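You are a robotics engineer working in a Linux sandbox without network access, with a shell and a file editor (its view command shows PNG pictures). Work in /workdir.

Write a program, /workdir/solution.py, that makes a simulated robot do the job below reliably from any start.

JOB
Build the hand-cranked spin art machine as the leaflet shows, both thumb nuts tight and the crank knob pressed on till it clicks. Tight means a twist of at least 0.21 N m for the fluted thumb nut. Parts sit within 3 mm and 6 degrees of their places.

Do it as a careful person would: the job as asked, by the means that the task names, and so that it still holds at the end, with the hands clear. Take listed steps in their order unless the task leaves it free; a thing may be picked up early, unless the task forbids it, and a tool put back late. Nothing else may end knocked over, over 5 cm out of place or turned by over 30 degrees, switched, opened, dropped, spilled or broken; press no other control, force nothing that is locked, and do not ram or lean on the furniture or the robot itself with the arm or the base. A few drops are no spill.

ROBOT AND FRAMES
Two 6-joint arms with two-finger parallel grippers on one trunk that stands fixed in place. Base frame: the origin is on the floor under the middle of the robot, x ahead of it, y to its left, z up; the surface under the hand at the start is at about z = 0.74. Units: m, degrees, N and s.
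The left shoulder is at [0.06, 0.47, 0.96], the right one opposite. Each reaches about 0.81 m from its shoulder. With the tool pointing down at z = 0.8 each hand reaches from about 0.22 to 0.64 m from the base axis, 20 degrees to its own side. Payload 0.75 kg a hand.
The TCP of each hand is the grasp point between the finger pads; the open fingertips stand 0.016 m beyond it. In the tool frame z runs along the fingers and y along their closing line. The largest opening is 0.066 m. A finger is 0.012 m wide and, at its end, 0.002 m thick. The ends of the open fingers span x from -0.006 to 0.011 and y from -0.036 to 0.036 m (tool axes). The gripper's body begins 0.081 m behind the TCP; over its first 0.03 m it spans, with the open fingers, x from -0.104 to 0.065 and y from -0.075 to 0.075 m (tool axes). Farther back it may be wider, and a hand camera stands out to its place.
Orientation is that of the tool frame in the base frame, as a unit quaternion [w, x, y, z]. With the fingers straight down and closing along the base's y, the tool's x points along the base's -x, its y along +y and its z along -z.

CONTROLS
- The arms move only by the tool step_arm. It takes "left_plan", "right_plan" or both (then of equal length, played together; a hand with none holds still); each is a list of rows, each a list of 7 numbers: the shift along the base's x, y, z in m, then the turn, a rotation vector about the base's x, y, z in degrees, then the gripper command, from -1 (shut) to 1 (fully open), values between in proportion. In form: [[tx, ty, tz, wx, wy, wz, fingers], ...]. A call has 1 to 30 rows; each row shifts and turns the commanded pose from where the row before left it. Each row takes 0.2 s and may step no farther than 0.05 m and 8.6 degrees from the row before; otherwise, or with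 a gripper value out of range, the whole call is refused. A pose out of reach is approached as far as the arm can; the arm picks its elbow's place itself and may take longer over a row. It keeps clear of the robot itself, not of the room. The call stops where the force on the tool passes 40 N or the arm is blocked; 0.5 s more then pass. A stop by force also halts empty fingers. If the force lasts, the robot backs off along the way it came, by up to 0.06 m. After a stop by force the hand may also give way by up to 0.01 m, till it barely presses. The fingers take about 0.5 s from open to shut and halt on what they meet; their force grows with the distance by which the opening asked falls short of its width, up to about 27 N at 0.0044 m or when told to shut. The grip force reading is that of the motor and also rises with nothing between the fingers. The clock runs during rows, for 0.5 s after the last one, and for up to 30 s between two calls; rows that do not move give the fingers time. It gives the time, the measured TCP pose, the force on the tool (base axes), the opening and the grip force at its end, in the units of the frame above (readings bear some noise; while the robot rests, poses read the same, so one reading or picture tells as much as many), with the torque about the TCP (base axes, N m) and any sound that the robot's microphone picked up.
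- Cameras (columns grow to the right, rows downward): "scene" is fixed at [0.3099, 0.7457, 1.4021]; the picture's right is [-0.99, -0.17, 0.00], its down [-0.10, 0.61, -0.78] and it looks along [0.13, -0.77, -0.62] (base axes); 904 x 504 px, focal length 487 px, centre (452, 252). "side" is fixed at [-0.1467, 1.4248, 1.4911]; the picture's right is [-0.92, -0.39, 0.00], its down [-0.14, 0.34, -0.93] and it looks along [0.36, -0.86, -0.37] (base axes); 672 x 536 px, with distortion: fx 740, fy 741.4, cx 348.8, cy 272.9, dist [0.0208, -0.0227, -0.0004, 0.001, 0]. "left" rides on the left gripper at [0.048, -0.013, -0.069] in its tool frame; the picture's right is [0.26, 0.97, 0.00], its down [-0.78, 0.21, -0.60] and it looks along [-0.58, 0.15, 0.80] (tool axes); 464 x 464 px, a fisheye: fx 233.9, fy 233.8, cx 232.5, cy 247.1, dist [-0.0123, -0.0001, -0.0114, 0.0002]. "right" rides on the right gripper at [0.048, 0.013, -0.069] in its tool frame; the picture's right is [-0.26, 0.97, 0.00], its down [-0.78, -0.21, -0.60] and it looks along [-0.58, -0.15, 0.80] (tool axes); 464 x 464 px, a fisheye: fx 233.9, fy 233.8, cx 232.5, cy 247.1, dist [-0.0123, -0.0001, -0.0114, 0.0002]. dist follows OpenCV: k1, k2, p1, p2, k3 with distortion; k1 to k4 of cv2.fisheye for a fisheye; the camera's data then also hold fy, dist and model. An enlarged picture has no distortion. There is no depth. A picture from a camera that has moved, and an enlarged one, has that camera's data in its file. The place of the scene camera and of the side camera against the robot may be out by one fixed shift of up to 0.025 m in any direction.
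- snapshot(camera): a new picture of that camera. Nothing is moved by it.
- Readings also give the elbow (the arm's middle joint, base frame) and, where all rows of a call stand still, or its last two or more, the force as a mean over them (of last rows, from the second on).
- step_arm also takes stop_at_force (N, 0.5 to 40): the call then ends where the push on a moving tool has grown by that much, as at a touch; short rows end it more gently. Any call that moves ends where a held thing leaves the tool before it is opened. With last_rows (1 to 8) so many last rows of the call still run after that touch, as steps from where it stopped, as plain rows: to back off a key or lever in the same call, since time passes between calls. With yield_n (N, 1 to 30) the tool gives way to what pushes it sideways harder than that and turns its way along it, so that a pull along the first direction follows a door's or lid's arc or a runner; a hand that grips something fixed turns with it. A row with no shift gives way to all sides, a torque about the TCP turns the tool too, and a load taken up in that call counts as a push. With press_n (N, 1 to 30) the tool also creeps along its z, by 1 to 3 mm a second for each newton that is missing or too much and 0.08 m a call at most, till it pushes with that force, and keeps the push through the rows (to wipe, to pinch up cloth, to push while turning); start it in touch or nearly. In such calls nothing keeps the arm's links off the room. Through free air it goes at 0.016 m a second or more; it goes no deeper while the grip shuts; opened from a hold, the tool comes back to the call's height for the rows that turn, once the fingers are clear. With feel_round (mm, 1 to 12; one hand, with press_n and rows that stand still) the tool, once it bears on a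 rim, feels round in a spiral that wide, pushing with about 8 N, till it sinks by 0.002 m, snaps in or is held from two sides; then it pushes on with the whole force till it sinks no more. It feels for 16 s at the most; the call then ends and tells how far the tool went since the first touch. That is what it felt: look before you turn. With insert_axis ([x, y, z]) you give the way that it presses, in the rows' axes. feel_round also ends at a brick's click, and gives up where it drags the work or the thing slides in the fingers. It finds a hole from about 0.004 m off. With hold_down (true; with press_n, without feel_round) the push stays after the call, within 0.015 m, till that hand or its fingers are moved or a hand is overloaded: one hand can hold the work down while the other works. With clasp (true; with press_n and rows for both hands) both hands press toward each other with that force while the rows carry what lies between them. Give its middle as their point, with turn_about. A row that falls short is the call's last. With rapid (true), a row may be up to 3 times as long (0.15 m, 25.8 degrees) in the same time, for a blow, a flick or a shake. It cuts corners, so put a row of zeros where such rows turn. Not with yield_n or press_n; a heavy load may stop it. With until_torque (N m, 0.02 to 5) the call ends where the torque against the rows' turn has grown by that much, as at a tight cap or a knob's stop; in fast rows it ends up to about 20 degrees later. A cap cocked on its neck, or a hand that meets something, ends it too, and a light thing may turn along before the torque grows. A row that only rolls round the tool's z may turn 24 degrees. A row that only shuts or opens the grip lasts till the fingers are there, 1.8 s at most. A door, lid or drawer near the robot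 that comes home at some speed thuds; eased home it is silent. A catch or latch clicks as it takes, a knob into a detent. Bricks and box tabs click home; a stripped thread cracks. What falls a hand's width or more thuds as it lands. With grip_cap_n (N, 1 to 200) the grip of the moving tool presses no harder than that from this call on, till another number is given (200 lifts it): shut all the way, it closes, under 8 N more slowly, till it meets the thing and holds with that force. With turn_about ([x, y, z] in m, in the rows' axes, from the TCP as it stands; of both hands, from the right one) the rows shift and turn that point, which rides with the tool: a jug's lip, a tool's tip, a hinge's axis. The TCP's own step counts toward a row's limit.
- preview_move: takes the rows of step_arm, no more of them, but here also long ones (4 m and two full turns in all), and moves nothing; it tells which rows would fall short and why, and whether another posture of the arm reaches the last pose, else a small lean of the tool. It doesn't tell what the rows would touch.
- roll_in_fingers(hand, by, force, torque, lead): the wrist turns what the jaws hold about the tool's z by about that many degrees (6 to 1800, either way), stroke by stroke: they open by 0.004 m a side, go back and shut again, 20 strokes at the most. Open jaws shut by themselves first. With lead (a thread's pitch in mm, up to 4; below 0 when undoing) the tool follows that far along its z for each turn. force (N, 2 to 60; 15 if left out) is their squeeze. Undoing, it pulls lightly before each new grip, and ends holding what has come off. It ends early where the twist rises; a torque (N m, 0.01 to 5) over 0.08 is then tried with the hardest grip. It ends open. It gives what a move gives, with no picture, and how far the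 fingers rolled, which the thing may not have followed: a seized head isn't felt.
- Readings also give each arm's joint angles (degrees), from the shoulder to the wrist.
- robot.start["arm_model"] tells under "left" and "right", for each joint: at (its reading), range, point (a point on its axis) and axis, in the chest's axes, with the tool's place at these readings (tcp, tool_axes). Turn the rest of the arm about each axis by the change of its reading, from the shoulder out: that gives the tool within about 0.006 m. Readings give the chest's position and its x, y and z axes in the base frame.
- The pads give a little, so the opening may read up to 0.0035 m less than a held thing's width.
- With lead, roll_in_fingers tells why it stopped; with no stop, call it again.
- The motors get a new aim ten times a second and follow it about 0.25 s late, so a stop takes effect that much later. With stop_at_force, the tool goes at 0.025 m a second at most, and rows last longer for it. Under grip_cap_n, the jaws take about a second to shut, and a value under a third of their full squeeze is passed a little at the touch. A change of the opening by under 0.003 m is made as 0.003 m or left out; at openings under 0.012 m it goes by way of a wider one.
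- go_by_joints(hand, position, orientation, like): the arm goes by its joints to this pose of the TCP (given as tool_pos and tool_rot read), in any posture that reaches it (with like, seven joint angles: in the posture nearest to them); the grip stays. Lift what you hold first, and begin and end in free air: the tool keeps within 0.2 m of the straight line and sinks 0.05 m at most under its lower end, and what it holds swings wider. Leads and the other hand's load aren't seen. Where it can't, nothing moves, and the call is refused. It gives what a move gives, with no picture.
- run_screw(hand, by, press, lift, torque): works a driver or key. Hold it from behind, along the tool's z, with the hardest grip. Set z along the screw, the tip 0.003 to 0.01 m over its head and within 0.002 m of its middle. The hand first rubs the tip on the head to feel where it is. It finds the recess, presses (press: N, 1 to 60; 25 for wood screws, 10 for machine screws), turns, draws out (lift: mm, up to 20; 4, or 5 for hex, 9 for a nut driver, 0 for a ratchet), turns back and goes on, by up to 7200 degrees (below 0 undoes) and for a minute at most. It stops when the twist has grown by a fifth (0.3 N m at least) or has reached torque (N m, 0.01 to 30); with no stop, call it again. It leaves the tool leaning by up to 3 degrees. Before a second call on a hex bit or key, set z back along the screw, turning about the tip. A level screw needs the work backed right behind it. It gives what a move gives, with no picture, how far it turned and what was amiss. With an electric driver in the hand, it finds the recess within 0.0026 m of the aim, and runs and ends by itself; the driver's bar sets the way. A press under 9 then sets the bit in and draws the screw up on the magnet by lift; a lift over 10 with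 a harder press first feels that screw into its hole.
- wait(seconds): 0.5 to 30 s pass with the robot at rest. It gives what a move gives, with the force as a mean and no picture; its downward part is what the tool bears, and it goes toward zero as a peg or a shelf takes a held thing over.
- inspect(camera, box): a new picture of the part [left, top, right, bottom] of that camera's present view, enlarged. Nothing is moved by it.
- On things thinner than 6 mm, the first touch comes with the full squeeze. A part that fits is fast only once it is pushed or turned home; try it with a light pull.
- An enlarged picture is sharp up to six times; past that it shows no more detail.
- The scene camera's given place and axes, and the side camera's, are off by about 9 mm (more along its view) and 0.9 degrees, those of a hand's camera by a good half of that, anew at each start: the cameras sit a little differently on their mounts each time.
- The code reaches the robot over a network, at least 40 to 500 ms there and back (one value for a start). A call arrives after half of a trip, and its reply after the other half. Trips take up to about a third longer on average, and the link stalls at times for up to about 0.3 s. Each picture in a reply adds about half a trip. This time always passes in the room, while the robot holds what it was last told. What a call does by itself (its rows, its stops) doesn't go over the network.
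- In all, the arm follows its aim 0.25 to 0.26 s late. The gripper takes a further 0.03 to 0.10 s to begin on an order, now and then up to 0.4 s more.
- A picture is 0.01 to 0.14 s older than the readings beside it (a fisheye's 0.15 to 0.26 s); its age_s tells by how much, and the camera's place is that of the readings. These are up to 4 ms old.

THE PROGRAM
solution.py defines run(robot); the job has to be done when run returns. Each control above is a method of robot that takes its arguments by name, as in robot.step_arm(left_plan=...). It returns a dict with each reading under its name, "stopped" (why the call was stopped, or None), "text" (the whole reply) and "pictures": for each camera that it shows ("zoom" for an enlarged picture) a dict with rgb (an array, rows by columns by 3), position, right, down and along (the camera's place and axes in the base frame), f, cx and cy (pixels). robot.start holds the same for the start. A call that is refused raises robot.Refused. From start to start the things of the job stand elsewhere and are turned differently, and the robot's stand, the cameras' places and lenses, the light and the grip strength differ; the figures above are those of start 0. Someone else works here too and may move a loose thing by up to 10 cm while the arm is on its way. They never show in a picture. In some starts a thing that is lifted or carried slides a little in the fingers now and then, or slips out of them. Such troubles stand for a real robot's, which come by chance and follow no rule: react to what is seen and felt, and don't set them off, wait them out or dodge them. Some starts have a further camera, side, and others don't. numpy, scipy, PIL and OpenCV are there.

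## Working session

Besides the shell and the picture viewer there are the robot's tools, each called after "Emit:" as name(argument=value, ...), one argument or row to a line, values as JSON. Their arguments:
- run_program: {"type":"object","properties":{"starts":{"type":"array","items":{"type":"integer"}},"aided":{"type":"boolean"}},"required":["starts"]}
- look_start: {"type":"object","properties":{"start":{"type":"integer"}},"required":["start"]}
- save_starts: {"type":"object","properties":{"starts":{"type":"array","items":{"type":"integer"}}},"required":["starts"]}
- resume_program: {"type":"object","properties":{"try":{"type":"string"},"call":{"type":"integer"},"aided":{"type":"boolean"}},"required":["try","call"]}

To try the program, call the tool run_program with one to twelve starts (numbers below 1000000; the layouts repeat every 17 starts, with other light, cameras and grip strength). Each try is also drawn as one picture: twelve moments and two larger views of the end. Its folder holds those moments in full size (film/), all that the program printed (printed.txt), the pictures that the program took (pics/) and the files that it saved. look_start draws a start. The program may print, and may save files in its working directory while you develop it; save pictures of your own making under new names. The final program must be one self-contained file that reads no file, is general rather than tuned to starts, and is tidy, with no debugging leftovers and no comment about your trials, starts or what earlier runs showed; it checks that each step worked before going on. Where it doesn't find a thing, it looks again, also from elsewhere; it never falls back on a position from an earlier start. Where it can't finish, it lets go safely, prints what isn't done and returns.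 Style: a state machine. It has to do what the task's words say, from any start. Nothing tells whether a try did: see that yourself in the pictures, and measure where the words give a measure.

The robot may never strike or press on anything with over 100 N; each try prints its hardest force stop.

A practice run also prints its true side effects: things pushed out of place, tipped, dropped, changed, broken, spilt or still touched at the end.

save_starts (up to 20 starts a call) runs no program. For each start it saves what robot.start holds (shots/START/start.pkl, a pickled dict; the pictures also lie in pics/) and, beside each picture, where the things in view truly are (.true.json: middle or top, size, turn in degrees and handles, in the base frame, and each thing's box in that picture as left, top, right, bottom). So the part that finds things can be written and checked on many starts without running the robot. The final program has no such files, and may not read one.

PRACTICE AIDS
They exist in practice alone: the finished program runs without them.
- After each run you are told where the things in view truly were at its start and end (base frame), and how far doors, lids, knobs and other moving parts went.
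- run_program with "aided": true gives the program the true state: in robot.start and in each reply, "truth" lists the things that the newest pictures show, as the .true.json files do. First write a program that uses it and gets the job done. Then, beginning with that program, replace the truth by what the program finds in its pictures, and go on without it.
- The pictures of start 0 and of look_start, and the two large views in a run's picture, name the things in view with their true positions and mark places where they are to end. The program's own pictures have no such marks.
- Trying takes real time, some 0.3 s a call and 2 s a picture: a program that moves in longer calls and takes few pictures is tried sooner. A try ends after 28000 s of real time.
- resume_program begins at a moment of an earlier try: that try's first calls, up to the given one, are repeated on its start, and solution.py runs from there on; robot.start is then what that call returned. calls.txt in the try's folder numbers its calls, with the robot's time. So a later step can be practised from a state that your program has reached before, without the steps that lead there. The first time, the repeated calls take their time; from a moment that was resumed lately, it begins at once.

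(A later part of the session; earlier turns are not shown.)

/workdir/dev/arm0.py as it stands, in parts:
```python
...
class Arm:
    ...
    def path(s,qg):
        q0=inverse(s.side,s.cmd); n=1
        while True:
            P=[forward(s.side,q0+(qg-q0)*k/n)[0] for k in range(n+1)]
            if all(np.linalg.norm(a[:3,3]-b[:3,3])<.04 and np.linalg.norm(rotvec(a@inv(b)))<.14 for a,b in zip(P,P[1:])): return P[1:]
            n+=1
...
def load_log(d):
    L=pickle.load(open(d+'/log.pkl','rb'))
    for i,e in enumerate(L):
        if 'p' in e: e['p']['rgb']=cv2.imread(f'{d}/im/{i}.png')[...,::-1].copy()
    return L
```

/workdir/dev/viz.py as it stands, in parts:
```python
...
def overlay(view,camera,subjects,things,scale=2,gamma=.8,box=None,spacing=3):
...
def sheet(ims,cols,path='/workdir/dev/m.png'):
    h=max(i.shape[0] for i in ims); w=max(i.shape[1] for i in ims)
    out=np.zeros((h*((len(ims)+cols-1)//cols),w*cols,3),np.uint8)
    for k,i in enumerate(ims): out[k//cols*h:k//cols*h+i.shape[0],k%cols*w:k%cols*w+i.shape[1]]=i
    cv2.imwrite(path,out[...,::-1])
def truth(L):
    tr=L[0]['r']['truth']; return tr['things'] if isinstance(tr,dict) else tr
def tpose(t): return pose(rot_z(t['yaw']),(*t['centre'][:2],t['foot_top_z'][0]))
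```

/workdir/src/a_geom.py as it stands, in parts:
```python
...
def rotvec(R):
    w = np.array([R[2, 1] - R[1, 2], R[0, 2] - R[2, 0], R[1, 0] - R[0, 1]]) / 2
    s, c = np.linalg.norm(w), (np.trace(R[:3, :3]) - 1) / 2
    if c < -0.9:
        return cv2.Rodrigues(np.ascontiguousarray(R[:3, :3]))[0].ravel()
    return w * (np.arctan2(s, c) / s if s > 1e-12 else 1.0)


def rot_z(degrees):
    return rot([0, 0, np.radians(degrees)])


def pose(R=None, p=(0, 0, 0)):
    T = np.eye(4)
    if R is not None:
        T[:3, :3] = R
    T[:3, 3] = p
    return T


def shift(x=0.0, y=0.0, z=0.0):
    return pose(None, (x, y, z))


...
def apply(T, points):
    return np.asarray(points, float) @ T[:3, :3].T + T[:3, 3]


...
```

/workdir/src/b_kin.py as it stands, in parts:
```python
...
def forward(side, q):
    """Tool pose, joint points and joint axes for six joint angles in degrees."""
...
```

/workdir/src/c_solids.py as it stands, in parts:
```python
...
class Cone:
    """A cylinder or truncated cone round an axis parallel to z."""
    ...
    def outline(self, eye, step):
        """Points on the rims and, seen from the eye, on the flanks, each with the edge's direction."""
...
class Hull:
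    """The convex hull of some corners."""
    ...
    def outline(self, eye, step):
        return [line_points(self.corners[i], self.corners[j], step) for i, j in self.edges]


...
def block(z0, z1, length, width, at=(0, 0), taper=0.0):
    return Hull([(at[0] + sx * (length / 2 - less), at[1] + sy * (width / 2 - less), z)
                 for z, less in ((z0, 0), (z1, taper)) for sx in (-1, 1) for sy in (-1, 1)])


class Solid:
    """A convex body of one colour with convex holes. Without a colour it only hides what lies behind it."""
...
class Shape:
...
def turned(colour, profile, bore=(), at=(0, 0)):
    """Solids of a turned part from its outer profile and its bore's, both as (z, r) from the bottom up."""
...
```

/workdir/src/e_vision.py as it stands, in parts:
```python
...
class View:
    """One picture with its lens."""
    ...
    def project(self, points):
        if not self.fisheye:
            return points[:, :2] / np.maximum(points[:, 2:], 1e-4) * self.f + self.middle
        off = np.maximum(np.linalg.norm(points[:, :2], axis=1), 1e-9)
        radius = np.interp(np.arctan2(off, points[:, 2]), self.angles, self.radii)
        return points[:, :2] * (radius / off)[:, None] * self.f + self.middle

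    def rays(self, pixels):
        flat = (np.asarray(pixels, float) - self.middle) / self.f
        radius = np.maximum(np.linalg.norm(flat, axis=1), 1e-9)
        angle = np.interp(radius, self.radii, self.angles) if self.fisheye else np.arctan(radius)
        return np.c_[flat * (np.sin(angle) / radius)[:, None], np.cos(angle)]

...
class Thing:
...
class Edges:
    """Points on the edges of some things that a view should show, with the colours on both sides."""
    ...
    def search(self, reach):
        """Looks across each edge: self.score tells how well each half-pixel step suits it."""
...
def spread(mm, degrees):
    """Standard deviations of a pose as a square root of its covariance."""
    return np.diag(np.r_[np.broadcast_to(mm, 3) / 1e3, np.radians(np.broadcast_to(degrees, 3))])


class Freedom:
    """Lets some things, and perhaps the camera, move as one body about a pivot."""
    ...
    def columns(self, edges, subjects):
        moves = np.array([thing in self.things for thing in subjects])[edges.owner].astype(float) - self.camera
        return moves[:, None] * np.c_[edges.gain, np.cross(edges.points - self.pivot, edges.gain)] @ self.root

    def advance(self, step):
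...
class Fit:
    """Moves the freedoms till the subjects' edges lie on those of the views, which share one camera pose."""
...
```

```bash
cd /workdir; cat > dev/pshapes.py <<'E'
from viz import *
def teeth(colour,n,z0,z1,root,tip,w0,w1,ch,phase=0):
    out=[]
    for k in range(n):
        R=rot_z(phase+360*k/n)
        c=[(r,s*w/2,z) for r,w in((root-.6,w0),(tip,w1)) for s in(-1,1) for z in(z0+ch,z1-ch)]+[(r,0,z) for r in(root-.6,tip) for z in (z0,z1)]
        out.append(Solid(colour,Hull(np.array(c)@R.T)))
    return out
def base(L=360,W=140,H=12,hx=-161,hy=52,hr=20,hri=16,hh=27,s0=-160,s1=160,top=75,p0=-55,p1=12.5,p2=85,ph=42,pr=3,sr=4,c=1,hc=.7,z0=0.5):
    s=[Solid('slate',block(z0,H-c,L,W)),Solid('slate',block(H-c,H,L,W,taper=c))]
    for col,y in (('teal',hy),('pink',-hy)): s+=turned(col,[(H,hr),(hh-hc,hr),(hh,hr-hc)],[(H,hri),(hh-hc,hri),(hh,hri+hc)],(hx,y))
    for x in(s0,s1): s+=turned('steel',[(H,sr),(top-2,sr),(top,sr-1.2)],at=(x,0))
    for x in(p0,p1,p2): s+=turned('steel',[(H,pr),(ph-1.2,pr),(ph,pr-1.2)],at=(x,0))
    return s
def bush(R=10,H=8,r=3.3,c=.5,ci=1.1): return turned('brass',[(0,R-c),(c,R),(H-c,R),(H,R-c)],[(0,r+ci),(ci,r),(H-ci,r),(H,r+ci)])
def pillar(R=9,H=41,r=4.4,c=.5,ci=.8): return turned('steel',[(0,R-c),(c,R),(H-c,R),(H,R-c)],[(0,r+ci),(ci,r),(H-ci,r),(H,r+ci)])
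def square(col,z0,z1,a,c): return [Solid(col,block(z0,z1-c,a,a)),Solid(col,block(z1-c,z1,a,a,taper=c))]
def crank(root=52,tip=57.5,T=8,w0=3.6,w1=1.2,ch=2,hr=11,hz=31,sr=8,sz=42,a=11,H=54,c=1.2):
    return turned('orange',[(0,root),(T,root),(T,hr),(hz,hr),(hz,sr),(sz,sr)])+square('orange',sz,H,a,c)+teeth('orange',44,0,T,root,tip,w0,w1,ch)
def double(root=47,tip=52.5,z0=9,z1=17,w0=3.6,w1=1.2,ch=2,hr=11,H=31,r=3.3):
    return turned('green',[(z0,root),(z1,root),(z1,hr),(H,hr)],[(z0,r),(H,r)])+turned(None,[(0,20),(z0,20)])+teeth('green',40,z0,z1,root,tip,w0,w1,ch)
def spindle(root=14.5,tip=20,z0=9,z1=17,w0=3.4,w1=1.3,ch=1.5,fr=14,hr=11,hz=31,sr=8,sz=58,a=11,H=70,c=1.2):
    return turned('yellow',[(0,fr),(z0,fr),(z0,root),(z1,root),(z1,hr),(hz,hr),(hz,sr),(sz,sr)])+square('yellow',sz,H,a,c)+teeth('yellow',14,z0,z1,root,tip,w0,w1,ch)
def bridge(L=352,W=45,T=8,s0=-160,s1=160,hr=4.7,bx=-55,cx=85,cr=8.7,br=14,H=20,c=1.5):
    return [Solid('white',block(0,T,L,W),*[Cone(0,T,r,at=(x,0)) for x,r in((s0,hr),(s1,hr),(bx,cr),(cx,cr))])]+turned('white',[(T,br),(H-c,br),(H,br-c)],[(T,cr),(H,cr)],(bx,0))
def bottle(col,R=15,z1=56,z2=66,r2=9,cr=8.5,z3=76,n0=3.6,n1=2,H=88):
    return turned(col,[(0,R-1),(1,R),(z1,R),(z2,r2)])+turned('white',[(z2,cr),(z3,cr),(z3,n0),(H,n1)])
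def teal(R=15,z1=56,z2=66,r2=9,cr=8.5,z3=76,n0=3.6,n1=2,H=88): return bottle('teal',R,z1,z2,r2,cr,z3,n0,n1,H)
def pink(R=15,z1=56,z2=66,r2=9,cr=8.5,z3=76,n0=3.6,n1=2,H=88): return bottle('pink',R,z1,z2,r2,cr,z3,n0,n1,H)
def bowl(R=82,H=52,r=78.5,F=4,sr=18,si=14.4,sh=12,c=1):
    return turned('blue',[(0,R),(H-c,R),(H,R-c)],[(0,si),(F,si),(F,r),(H,r)])+turned('blue',[(F,sr),(sh,sr)],[(F,si),(sh,si)])
def cradle(L=110,W=58,z0=14,z1=17,H=24,tx=4,ty=3,g=40,hr=18):
    s=turned('purple',[(0,hr),(z0,hr)])+[Solid('purple',block(z0,z1,L,W))]
    for a in(-1,1):
        s.append(Solid('purple',block(z1,H,tx,W,(a*(L-tx)/2,0))))
        for b in(-1,1): s.append(Solid('purple',block(z1,H,(L-g)/2-tx,ty,(a*(L+g-2*tx)/4,b*(W-ty)/2))))
    return s
def canvas(L=100,W=50,H=16,c=.7): return [Solid('white',block(0,H-c,L,W)),Solid('white',block(H-c,H,L,W,taper=c))]
def ring(R=87,z1=11,H=16,Rt=84,r=67,zi=10,ri=83): return turned('red',[(0,R),(z1,R),(H,Rt)],[(0,ri),(zi,ri),(zi,r),(H,r)])
def nut(R=15,d=1.6,z0=5,H=18,cr=9,ir=5.7,r=3.8,c=.8,w=2.4):
    def octa(rad,ph,z): return [(rad*np.cos(a),rad*np.sin(a),z) for a in np.radians(ph+np.arange(8)*45)]
    s=turned('black',[(0,cr),(z0,cr)])+[Solid('black',Cone(z0,H,R-d),Cone(z0,H,ir))]+turned('brass',[(z0,ir),(H,ir)],[(z0,r),(H,r)])
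    for k in range(8):
        pts=[(x,y*sg,z) for x,y,z in((R-d-1.6,5,z0),(R-d-1.6,5,H),(R,w/2,z0+c),(R,w/2,H-c),(R-c,w/2,H),(R-c,w/2,z0)) for sg in(-1,1)]
        s.append(Solid('black',Hull(np.array(pts)@rot_z(45*k).T)))
    return s
def arm(R=12,H=12,a=11.6,w=17,T=7,px=34,pr=3,ph=24):
    return [Solid('orange',Cone(0,H,R),block(0,H,a,a)),Solid('orange',block(0,T,px-7,w,(px/2+3.5,0))),Solid('orange',Cone(0,T,w/2,at=(px,0)))]+turned('steel',[(T,pr),(ph-.8,pr),(ph,pr-.8)],at=(px,0))
def knob(r0=11,r1=10.5,z1=17,R=12.8,z2=26,r3=11.6,z3=30.5,r4=6,H=34):
    return turned('black',[(0,r0),(z1,r1),(z2,R),(z3,r3),(H,r4)],[(0,3.2),(z1,3.2)])
def finger(tn=4.3,tf=-4.3,t=.5,kx=12.5,ky=2.5,ko=14,fx=-18,fy=2.5,fo=14,kox=12,fox=-17,sg=1):
    z=-20
    tip=[(tn,0,16),(tf,0,16),(tn,t,16),(tf,t,16),(kx,ky,z),(kox,ko,z),(fx,fy,z),(fox,fo,z)]
    up=[(kx,ky,z),(kox,ko,z),(fx,fy,z),(fox,fo,z),(17,4,-38),(16.5,24,-36),(-30,6.5,-54),(-29,26,-54),(-20,6,-72),(-20,26,-72),(15,7,-72),(15,26,-72)]
    bulge=[(x,y,z) for x,z,y0 in((15,-36,4),(21,-39,4.5),(24.5,-44,5),(24.5,-52,6),(17,-59,7)) for y in(y0,26)]
    m=np.array([1,sg,1])
    return [Solid('black',Hull(tip*m)),Solid(None,Hull(up*m)),Solid(None,Hull(bulge*m))]
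def fingerA(tn=4.3,tf=-4.3,t=.5,kx=12.5,ky=2.5,ko=14,fx=-18,fy=2.5,fo=14,kox=12,fox=-17): return finger(tn,tf,t,kx,ky,ko,fx,fy,fo,kox,fox,-1)
BODY=Shape([Solid(None,block(-125,-70,50,150,(-5,0)))])
E
cat > dev/t4.py <<'E'
from pshapes import *
import time
ims=[]
for st in (5,1,11,9):
  L=load_log(f'runs/008_start{st}')
  for side in SIDES:
    E=[(i,e) for i,e in enumerate(L) if e['kind']=='pic' and e['side']==side and e['tag'][0]=='fingers']
    v=View(E[0][1]['p']); T=forward(side,E[0][1]['q'])[0]; C=inv(T)@v.given
    H=pose(None,(0,0,2)); cam=H@C
    FA,FB=Shape(fingerA()),Shape(finger())
    H=pose(rot([0,0,0]),(0,0,0.9)); H=H@pose(rot([np.pi,0,0])); cam=H@C
    def fing(o): return [Thing('a',FA,H@shift(y=-o/2)),Thing('b',FB,H@shift(y=o/2))]
    fr=Freedom(spread(6,.5),cam[:3,3],camera=True)
    f=fing(.066); ft=Fit([v],cam,f,f,[fr],rounds=5); cam=ft.camera
    print(st,side,(inv(H)@cam)[:3,3]*1000,C[:3,3]*1000,np.degrees(rotvec(inv(H)@cam@inv(C))),[np.round(s,2) for s in ft.support.values()])
    if st==5: ims+= [overlay(View(E[k][1]['p']),cam,fing(o),fing(o),1,.5,spacing=6) for k,o in((0,.066),(1,.066),(4,.023),(5,.023))]
sheet(ims,4)
E
python3 dev/t4.py
```

```text
5 left [ 49.45 -16.71 -79.78] [ 48.19 -13.84 -68.31] [ 0.1   0.7  -0.15] [array([ 0.89, 68.  ]), array([ 0.9, 55. ])]
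5 right [ 42.58  11.67 -74.37] [ 46.29  12.11 -69.98] [-0.13  0.77  0.07] [array([ 0.88, 60.  ]), array([ 0.76, 75.  ])]
1 left [ 51.16 -13.99 -78.69] [ 46.91 -13.52 -69.22] [-0.06  1.27  0.54] [array([ 0.9, 68. ]), array([ 0.91, 56.  ])]
1 right [ 47.11  13.47 -74.21] [ 47.56  13.78 -69.53] [-0.11  0.77  0.2 ] [array([ 0.89, 59.  ]), array([ 0.87, 72.  ])]
11 left [ 38.51  -9.87 -59.65] [ 47.49 -11.34 -69.17] [0.07 1.02 0.33] [array([ 0.9, 86. ]), array([ 0.89, 71.  ])]
11 right [ 52.37  13.72 -72.02] [ 49.08  11.79 -69.32] [0.08 0.77 0.34] [array([ 0.9, 60. ]), array([ 0.97, 72.  ])]
9 left [ 36.73 -16.25 -63.96] [ 47.64 -11.22 -69.3 ] [0.24 1.02 0.57] [array([ 0.91, 88.  ]), array([ 0.88, 66.  ])]
9 right [ 44.95   9.47 -68.03] [ 48.89  11.58 -69.28] [-0.24  1.28  0.36] [array([ 0.89, 66.  ]), array([ 0.95, 76.  ])]
```

View /workdir/dev/m.png

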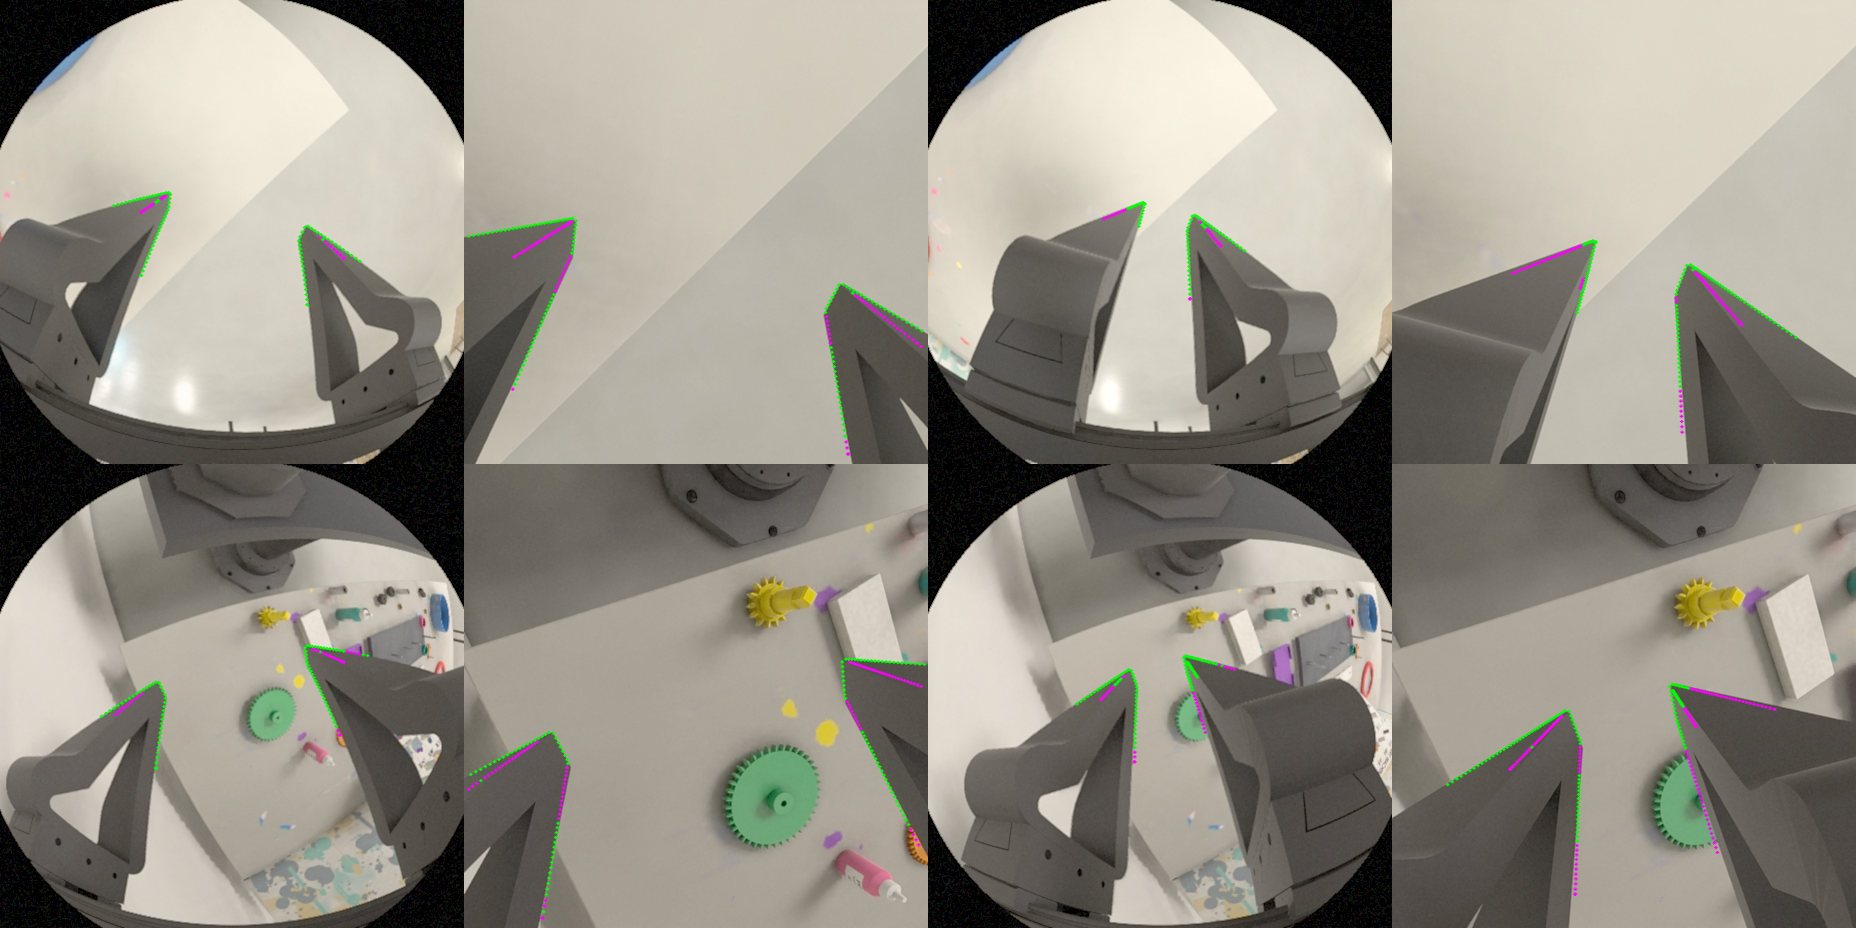

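```bash
cd /workdir; cat > dev/bundle.py <<'E'
from pshapes import *
import pshapes, inspect, json, os
PF='/workdir/dev/params.json'
def defaults(kind): return {k:v.default for k,v in inspect.signature(getattr(pshapes,kind)).parameters.items() if k!='sg'}
PAR=json.load(open(PF)) if os.path.exists(PF) else {}
ALIAS={'fingerA':'finger','pink':'teal'}
def par(kind): return {**defaults(kind),**PAR.get(ALIAS.get(kind,kind),{})}
def make(kind,**d):
    p=par(kind)
    for k,v in d.items(): p[k]+=v
    return Shape(getattr(pshapes,kind)(**p))
def save(): json.dump(PAR,open(PF,'w'))
class Cam:
    def __init__(s,T,root): s.pose=T; s.free=Freedom(root,T[:3,3],camera=True) if root is not None else None
def bundle(looks,frees,free_params,widths,sigma=1.5,most=260,show=True):
    """looks: (views,Cam,subjects,things); frees: Freedoms of things; free_params: {kind:[names]}"""
    cams=list({id(l[1]):l[1] for l in looks if l[1].free}.values())
    F=[c.free for c in cams]+frees; idx={}; n=0
    for f in F: idx[id(f)]=slice(n,n+len(f.value)); n+=len(f.value)
    PK=[(k,p) for k,ps in free_params.items() for p in ps]; p0=n; n+=len(PK); pv=np.zeros(len(PK))
    kinds={t.name for l in looks for t in l[3] if hasattr(pshapes,t.name)}
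    for width in widths:
        S={k:make(k) for k in kinds}; eps=.004
        D={k:[(j,make(k,**{p:eps})) for j,(kk,p) in enumerate(PK) if kk==ALIAS.get(k,k)] for k in kinds}
        rows=[]
        for views,cam,subj,things in looks:
            for t in things: t.shape=S.get(t.name,t.shape)
            for v in views:
                e=Edges(v,cam.pose,subj,things,most=most)
                if not len(e.points): continue
                e.search(3+2.5*width); J=np.zeros((len(e.points),n),np.float32)
                for f in ([cam.free] if cam.free else [])+[f for f in frees if any(t in subj for t in f.things)]: J[:,idx[id(f)]]=f.columns(e,subj)
                for k,t in enumerate(subj):
                    own=np.flatnonzero(e.owner==k)
                    if not len(own): continue
                    le=apply(inv(t.pose),cam.pose[:3,3]); step=max(5*np.linalg.norm(t.shape.centre-le)/v.f[0],t.shape.radius/50); loc=apply(inv(t.pose),e.points[own])
                    for j,sh in D.get(t.name,[]):
                        o=sh.outline(le,step)[:,:3]; d,i=spatial.cKDTree(o).query(loc,k=3); d=d*1e3
                        pick=np.where((d[:,1]<4*eps)&(d[:,0]<.01*eps),0,0); dd=(o[i[:,0]]-loc)*(d[:,0]<6*eps)[:,None]
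                        J[own,p0+j]=((dd@t.pose[:3,:3].T)*e.gain[own]).sum(1)/eps*sigma
                b=np.argsort(-e.score,axis=1)[:,:5]; cols=np.flatnonzero(np.abs(J).max(0)>0)
                rows.append((J[:,cols].astype(float),cols,np.take_along_axis(e.score,b,1),np.take_along_axis(e.offset,b,1),np.where(e.border,1,.5)))
        val=np.concatenate([f.value for f in F]+[pv]); step=np.zeros(n)
        for w in np.geomspace(width,max(width/2,.6),7):
            A=np.eye(n); g=-val-step; tot=0;cnt=0;sq=0;sw=0
            for J,c,sc,off,tr in rows:
                miss=off-(J@step[c])[:,None]; near=sc*np.exp(-.5*(miss/w)**2); wt=near/(near.sum(1,keepdims=True)+.15)*tr[:,None]/(1.3*w)**2
                A[np.ix_(c,c)]+=J.T@(J*wt.sum(1)[:,None]); g[c]+=J.T@(wt*miss).sum(1); tot+=np.minimum(2*near.max(1),1).sum(); cnt+=len(J); sq+=(wt*miss**2).sum(); sw+=wt.sum()
            step+=np.linalg.solve(A,g)
        for c in cams: c.pose=c.free.advance(step[idx[id(c.free)]])@c.pose
        for f in frees: f.advance(step[idx[id(f)]])
        pv+=step[p0:]
        for (k,p),s in zip(PK,step[p0:]): PAR.setdefault(k,{})[p]=par(k)[p]+s*sigma
        if show: print('w',width,'support',round(tot/cnt,3),cnt,'rms',round((sq/sw)**.5,3))
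    sd=np.sqrt(np.diag(np.linalg.inv(A)))[p0:]*sigma
    for k in free_params: print(k,', '.join(f'{p}={PAR[k][p]:.2f}'+('?' if s>.15 else '') for (kk,p),s in zip(PK,sd) if kk==k))
    S={k:make(k) for k in kinds}
    for l in looks:
        for t in l[3]: t.shape=S.get(t.name,t.shape)
E
cat > dev/t4.py <<'E'
from bundle import *
looks=[];frees=[];info=[]
H=pose(rot([np.pi,0,0]),(0,0,0.9))
FA,FB=make('fingerA'),make('finger')
def fing(o): return [Thing('fingerA',FA,H@shift(y=-o/2)),Thing('finger',FB,H@shift(y=o/2))]
FG={g:fing(o) for g,o in((1,.066),(.4,.046),(-.3,.023),(-1,0.0))}
for g in(.4,-.3,-1): 
    for t in FG[g]: frees.append(Freedom(spread([0,1,0],0)[:,1:2],t.pose[:3,3],[t]))
for st in (5,1,11,9):
  L=load_log(f'runs/008_start{st}')
  for side in SIDES:
    E=[(i,e) for i,e in enumerate(L) if e['kind']=='pic' and e['side']==side and e['tag'][0]=='fingers']
    v=View(E[0][1]['p']); T=forward(side,E[0][1]['q'])[0]; C=inv(T)@v.given; cam=Cam(H@C,spread(6,.5))
    f=FG[1]; cam.pose=Fit([v],cam.pose,f,f,[cam.free],rounds=5).camera; info.append((st,side,cam,C))
    for i,e in E: looks.append(([View(e['p'])],cam,FG[e['tag'][1]],FG[e['tag'][1]]))
bundle(looks,frees,{'finger':['tn','t','kx','ky','ko','fx','fy','kox']},[3,2,1.5,1,1])
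print([f.value[0].round(2) for f in frees])
for st,side,cam,C in info: print(st,side,((inv(H)@cam.pose)[:3,3]-C[:3,3])*1000,np.degrees(rotvec(inv(H)@cam.pose@inv(C))))
save()
E
python3 dev/t4.py
```

```text
w 3 support 0.938 10148 rms 0.497
w 2 support 0.941 10180 rms 0.291
w 1.5 support 0.936 10199 rms 0.253
w 1 support 0.932 10211 rms 0.238
w 1 support 0.932 10213 rms 0.239
finger tn=5.71, t=1.65, kx=12.63, ky=3.82, ko=17.75, fx=-16.60, fy=3.36, kox=12.84
[np.float64(-0.0), np.float64(0.01), np.float64(-0.01), np.float64(0.03), np.float64(-1.23), np.float64(1.24)]
5 left [  4.45  -2.38 -10.78] [ 0.26 -0.11  0.23]
5 right [-1.38 -0.38 -3.96] [-0.01  0.37 -0.06]
1 left [ 7.4  -0.53 -8.56] [-0.16  0.44  0.77]
1 right [ 2.54  0.11 -3.71] [ 0.2  -0.07  0.14]
11 left [-6.54  1.34 10.16] [-0.01  0.35  0.41]
11 right [ 6.59  1.82 -1.47] [ 0.24 -0.2   0.08]
9 left [-8.39 -4.98  5.65] [0.27 0.36 0.75]
9 right [-1.16 -3.45  1.98] [-0.8   0.58 -0.16]
```

```bash
cd /workdir
cat > dev/t5.py <<'E'
from bundle import *
KIND={'spin art base':'base','brass bush':'bush','crank gear':'crank','double gear':'double','spindle gear':'spindle','spacer pillar':'pillar','bridge bar':'bridge','spin paint bottle':'teal','splash bowl':'bowl','canvas cradle':'cradle','mini canvas':'canvas','guard ring':'ring'}
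S={k:make(k) for k in list(KIND.values())+['pink','nut','arm','knob']}
W={}
for st in (5,1,11,9):
    L=load_log(f'runs/008_start{st}')
    T=[Thing(KIND[t['name']],S[KIND[t['name']]],tpose(t)) for t in truth(L)]
    V=[View(e['p']) for e in L if e['kind']=='scene' and e['tag'] in('full','tile')]
    big=[t for t in T if t.name in('base','bowl','ring','bridge','cradle','crank','double')]
    cam=Fit(V[:1],V[0].given,big,T,[Freedom(spread(9,.8),V[0].given[:3,3],camera=True)],rounds=5).camera
    for t in T:
        if t.name=='teal':
            u,v=V[0].project(apply(inv(cam),[t.pose[:3,3]+[0,0,.052]]))[0].round().astype(int); c=V[0].rgb[v,u]
            if c[0]>c[1]: t.name='pink'; t.shape=S['pink']
    W[st]=dict(things=[(t.name,t.pose) for t in T],scene=cam)
    if st==5:
        e=cam[:3,3]
        for n,uv,z in(('knob',(523.4,340.4),.752),('arm',(395.8,328.8),.746),('nut',(546.6,237),.75),('nut',(545,252),.75)):
            d=cam[:3,:3]@V[0].rays([uv])[0]; p=e+d*(z-e[2])/d[2]; print(n,p*1000)
            best=None
            for yaw in range(0,45 if n=='nut' else 360,10):
                R=rot_z(yaw)
                P=pose(R,[p[0],p[1],.74])@(shift(-.016) if n=='arm' else shift(z=.012)@pose(rot([0,1.53,0]))@shift(z=-.017) if n=='knob' else np.eye(4))
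                t=Thing(n,S[n],P); f=Fit(V[1:],cam,[t],T+[t],[Freedom(spread([2,2,0],[0,0,4]),p,[t])])
                if best is None or f.support[t][0]>best[0]: best=(f.support[t][0],t,yaw)
            print(best[0],best[2]); T.append(best[1]); W[st]['things'].append((n,best[1].pose))
pickle.dump(W,open('dev/W.pkl','wb'))
E
cat > dev/t6.py <<'E'
from bundle import *
W=pickle.load(open('dev/W.pkl','rb'))
kinds={n for w in W.values() for n,_ in w['things']}; S={k:make(k) for k in kinds}
looks=[];frees=[];keep={}
for st,w in W.items():
    L=load_log(f'runs/008_start{st}'); T=[Thing(n,S[n],P) for n,P in w['things']]
    V=[View(e['p']) for e in L if e['kind']=='scene' and e['tag']=='tile']
    cam=Cam(w['scene'],spread(9,.8)); looks.append((V,cam,T,T)); keep[st]=(T,cam)
    for t in T: frees.append(Freedom(spread([1,1,0],[0,0,2]) if t.name!='knob' else spread(2,3),t.pose[:3,3],[t]))
fp={k:list(defaults(k)) for k in kinds if k!='pink'}
for k,ps in dict(base=['z0','c','hc','pr','sr'],bush=['c','ci','H'],pillar=['c','ci','H'],crank=['c','ch','H','tip'],double=['ch','H','tip'],spindle=['c','ch','H'],nut=['c','w','d'],canvas=['c'],bowl=['c','H'],ring=['H','ri'],cradle=['H'],teal=['H'],bridge=['H']).items():
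    fp[k]=[p for p in fp[k] if p not in ps]
bundle(looks,frees,fp,[8,6,4,3,2,1.5],sigma=1.5)
save()
for st,(T,cam) in keep.items(): W[st].update(things=[(t.name,t.pose) for t in T],scene=cam.pose)
pickle.dump(W,open('dev/W.pkl','wb'))
E
time python3 dev/t5.py; time python3 dev/t6.py
```

```text
knob [317.67 214.95 752.  ]
0.7575339295714899 40
arm [540.68 235.13 746.  ]
0.26886101324455586 0
nut [ 310.34 -101.41  750.  ]
0.18103263457101249 40
nut [308.07 -45.99 750.  ]
0.13400151302497543 40
w 8 support 0.802 17815 rms 2.746
w 6 support 0.806 17985 rms 1.932
w 4 support 0.789 18082 rms 1.212
w 3 support 0.775 18366 rms 0.884
w 2 support 0.742 18342 rms 0.609
w 1.5 support 0.72 18453 rms 0.468
double root=46.94, z0=9.47, z1=17.13, w0=6.13?, w1=1.30, hr=10.88, r=3.24?
spindle root=14.39, tip=20.20, z0=9.10?, z1=17.27, w0=4.74?, w1=1.05, fr=12.73, hr=10.90, hz=30.81?, sr=7.92, sz=57.47?, a=10.29
pillar R=8.92, r=4.38
nut R=14.62?, z0=3.50?, H=17.26?, cr=8.31?, ir=5.93?, r=3.79?
bridge L=352.46, W=45.17, T=7.97, s0=-158.11?, s1=158.17?, hr=4.63, bx=-56.02, cx=85.11, cr=8.63, br=13.91, c=1.46
base L=362.57, W=142.74, H=18.66, hx=-159.48, hy=49.84, hr=20.46, hri=15.72, hh=32.54, s0=-159.44, s1=156.21, top=76.45?, p0=-57.57, p1=10.37, p2=83.26, ph=46.58
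teal R=14.85, z1=55.41, z2=63.81, r2=10.04?, cr=9.40, z3=73.79, n0=2.77, n1=2.64
canvas L=99.47, W=49.53, H=15.28?
ring R=86.70, z1=12.75, Rt=82.84, r=67.05, zi=8.57
knob r0=10.86?, r1=10.79?, z1=17.45?, R=12.41?, z2=25.87?, r3=12.30?, z3=29.85?, r4=6.00?, H=34.00?
bush R=9.85, r=3.49
cradle L=109.40, W=57.39, z0=13.69, z1=17.33, tx=3.55, ty=2.49, g=36.85?, hr=17.84?
crank root=51.92, T=8.10, w0=5.89?, w1=1.39, hr=10.83, hz=30.79?, sr=7.90, sz=41.62?, a=11.04
arm R=13.21?, H=11.32?, a=12.12?, w=16.75?, T=7.21?, px=38.51?, pr=3.94, ph=24.84?
bowl R=81.87, r=78.40, F=6.31, sr=18.12, si=14.55, sh=11.90
real	0m12.280s
user	0m12.587s
sys	0m0.275s

real	0m56.835s
user	0m57.672s
sys	0m0.384s
```

```bash
cd /workdir; cat > dev/t7.py <<'E'
from bundle import *
W=pickle.load(open('dev/W.pkl','rb'))
kinds={n for w in W.values() for n,_ in w['things']}; S={k:make(k) for k in kinds}
FA,FB=make('fingerA'),make('finger')
def hand(H,o): return [Thing('-',FA,H@shift(y=-o/2)),Thing('-',FB,H@shift(y=o/2)),Thing('-',BODY,H)]
for st,w in W.items():
    L=load_log(f'runs/008_start{st}'); T=[Thing(n,S[n],P) for n,P in w['things']]; w['cams']={}; w['mount']={}
    for side in SIDES:
        E=[e for e in L if e['kind']=='pic' and e['side']==side and e['tag'][0]=='fingers']
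        V=[View(e['p']) for e in E[:2]]; H=pose(rot([np.pi,0,0]),(0,0,0.9)); C=inv(forward(side,E[0]['q'])[0])@V[0].given
        fr=Freedom(spread(6,.5),(H@C)[:3,3],camera=True); f=hand(H,.066)
        cam=Fit(V[:1],H@C,f[:2],f,[fr],rounds=5).camera; cam=Fit(V,cam,f[:2],f,[fr],coarse=False).camera; C=inv(H)@cam; w['mount'][side]=C
        out=[]
        for i,e in enumerate(L):
            if e['kind']!='pic' or e['side']!=side or e['tag'][0]=='fingers' or e['box']: continue
            v=View(e['p']); H=forward(side,e['q'])[0]; cam=H@C
            sub=[t for t in T if t.name in('base','bowl','ring','bridge','cradle','crank','double','canvas')]
            for sp in ((8,2.2),(6,1.5),(3,.7)):
                f=Fit([v],cam,sub,T+hand(cam@inv(C),.066),[Freedom(spread(*sp),(cam@inv(C)@shift(z=-.15))[:3,3],camera=True)],rounds=4); cam=f.camera
            sup=sum(a*b for a,b in f.support.values())/max(1,sum(b for a,b in f.support.values()))
            D=inv(H)@cam@inv(C); out.append(sup)
            if sup>.6: w['cams'][i]=cam
        print(st,side,np.array(out))
pickle.dump(W,open('dev/W.pkl','wb'))
E
time python3 dev/t7.py
```

```text
5 left [0.83 0.83 0.87 0.8  0.85 0.81 0.84 0.82 0.82 0.82 0.82 0.81 0.83 0.87 0.81 0.87 0.86 0.84 0.84 0.8  0.79 0.79 0.78 0.78 0.82 0.87 0.77 0.89 0.86 0.86 0.82 0.83 0.85 0.81 0.76 0.9  0.86 0.85 0.84
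 0.83 0.78 0.88]
5 right [0.83 0.82 0.85 0.88 0.82 0.79 0.84 0.82 0.82 0.82 0.82 0.82 0.81 0.83 0.8  0.82 0.82 0.85 0.9  0.8  0.81 0.81 0.79 0.81 0.83 0.87 0.69 0.84 0.89 0.85 0.89 0.8  0.81 0.88 0.85 0.87 0.8  0.88 0.86
 0.87 0.85 0.77 0.8  0.85 0.77 0.86 0.79 0.79 0.79 0.83 0.85 0.85]
1 left [0.45 0.88 0.87 0.77 0.83 0.84 0.82 0.76 0.75 0.78 0.76 0.78 0.84 0.83 0.85 0.77 0.84 0.83 0.77 0.78 0.78 0.79 0.81 0.8  0.76 0.83 0.81 0.87 0.82 0.85 0.81 0.8  0.81 0.81 0.81 0.81 0.84 0.79 0.8
 0.82 0.85 0.78 0.85 0.86 0.86 0.84 0.85 0.85 0.85 0.82]
1 right [0.79 0.82 0.77 0.8  0.83 0.81 0.8  0.83 0.76 0.81 0.77 0.83 0.56 0.81 0.53 0.86 0.66 0.7  0.81 0.81 0.8  0.81 0.81 0.82 0.83 0.81 0.79 0.83 0.78 0.85 0.8  0.81 0.81 0.81 0.8  0.81 0.85 0.8  0.82
 0.48 0.83 0.86 0.8  0.76 0.74 0.77 0.77 0.74 0.84 0.79]
11 left [0.81 0.8  0.78 0.8  0.85 0.75 0.77 0.78 0.77 0.8  0.79 0.8  0.78 0.83 0.87 0.81 0.81 0.82 0.81 0.82 0.81 0.82 0.8  0.82 0.83 0.82 0.79 0.82 0.8  0.82 0.82 0.82 0.82 0.82 0.81 0.81 0.8  0.78 0.8
 0.79 0.86 0.78 0.82 0.81 0.81 0.81 0.82 0.82 0.8  0.8 ]
11 right [0.82 0.86 0.83 0.81 0.79 0.82 0.83 0.81 0.8  0.81 0.81 0.8  0.84 0.8  0.63 0.85 0.79 0.76 0.78 0.79 0.83 0.73 0.81 0.79 0.78 0.82 0.85 0.85 0.81 0.85 0.79 0.79 0.78 0.75 0.76 0.79 0.86 0.81 0.83
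 0.84 0.68 0.75 0.84 0.82 0.82 0.85 0.82 0.84 0.82 0.79]
9 left [0.87 0.79 0.84 0.83 0.82 0.73 0.83 0.82 0.82 0.84 0.82 0.83 0.78 0.83 0.83 0.78 0.8  0.82 0.78 0.81 0.81 0.81 0.8  0.81 0.84 0.81 0.81 0.81 0.82 0.81 0.78 0.8  0.83 0.78 0.8  0.8  0.77 0.81 0.81
 0.76 0.81 0.79 0.82 0.78 0.79 0.8  0.8  0.79 0.82 0.74]
9 right [0.82 0.81 0.86 0.83 0.82 0.87 0.85 0.86 0.86 0.86 0.86 0.85 0.82 0.85 0.82 0.83 0.84 0.81 0.82 0.85 0.84 0.85 0.85 0.84 0.82 0.82 0.83 0.84 0.87 0.81 0.85 0.87 0.87 0.87 0.87 0.87 0.83 0.84 0.81
 0.81 0.8  0.83 0.83 0.83 0.83 0.83 0.83 0.83 0.82 0.84]
real	3m51.675s
user	4m58.300s
sys	0m1.463s
```

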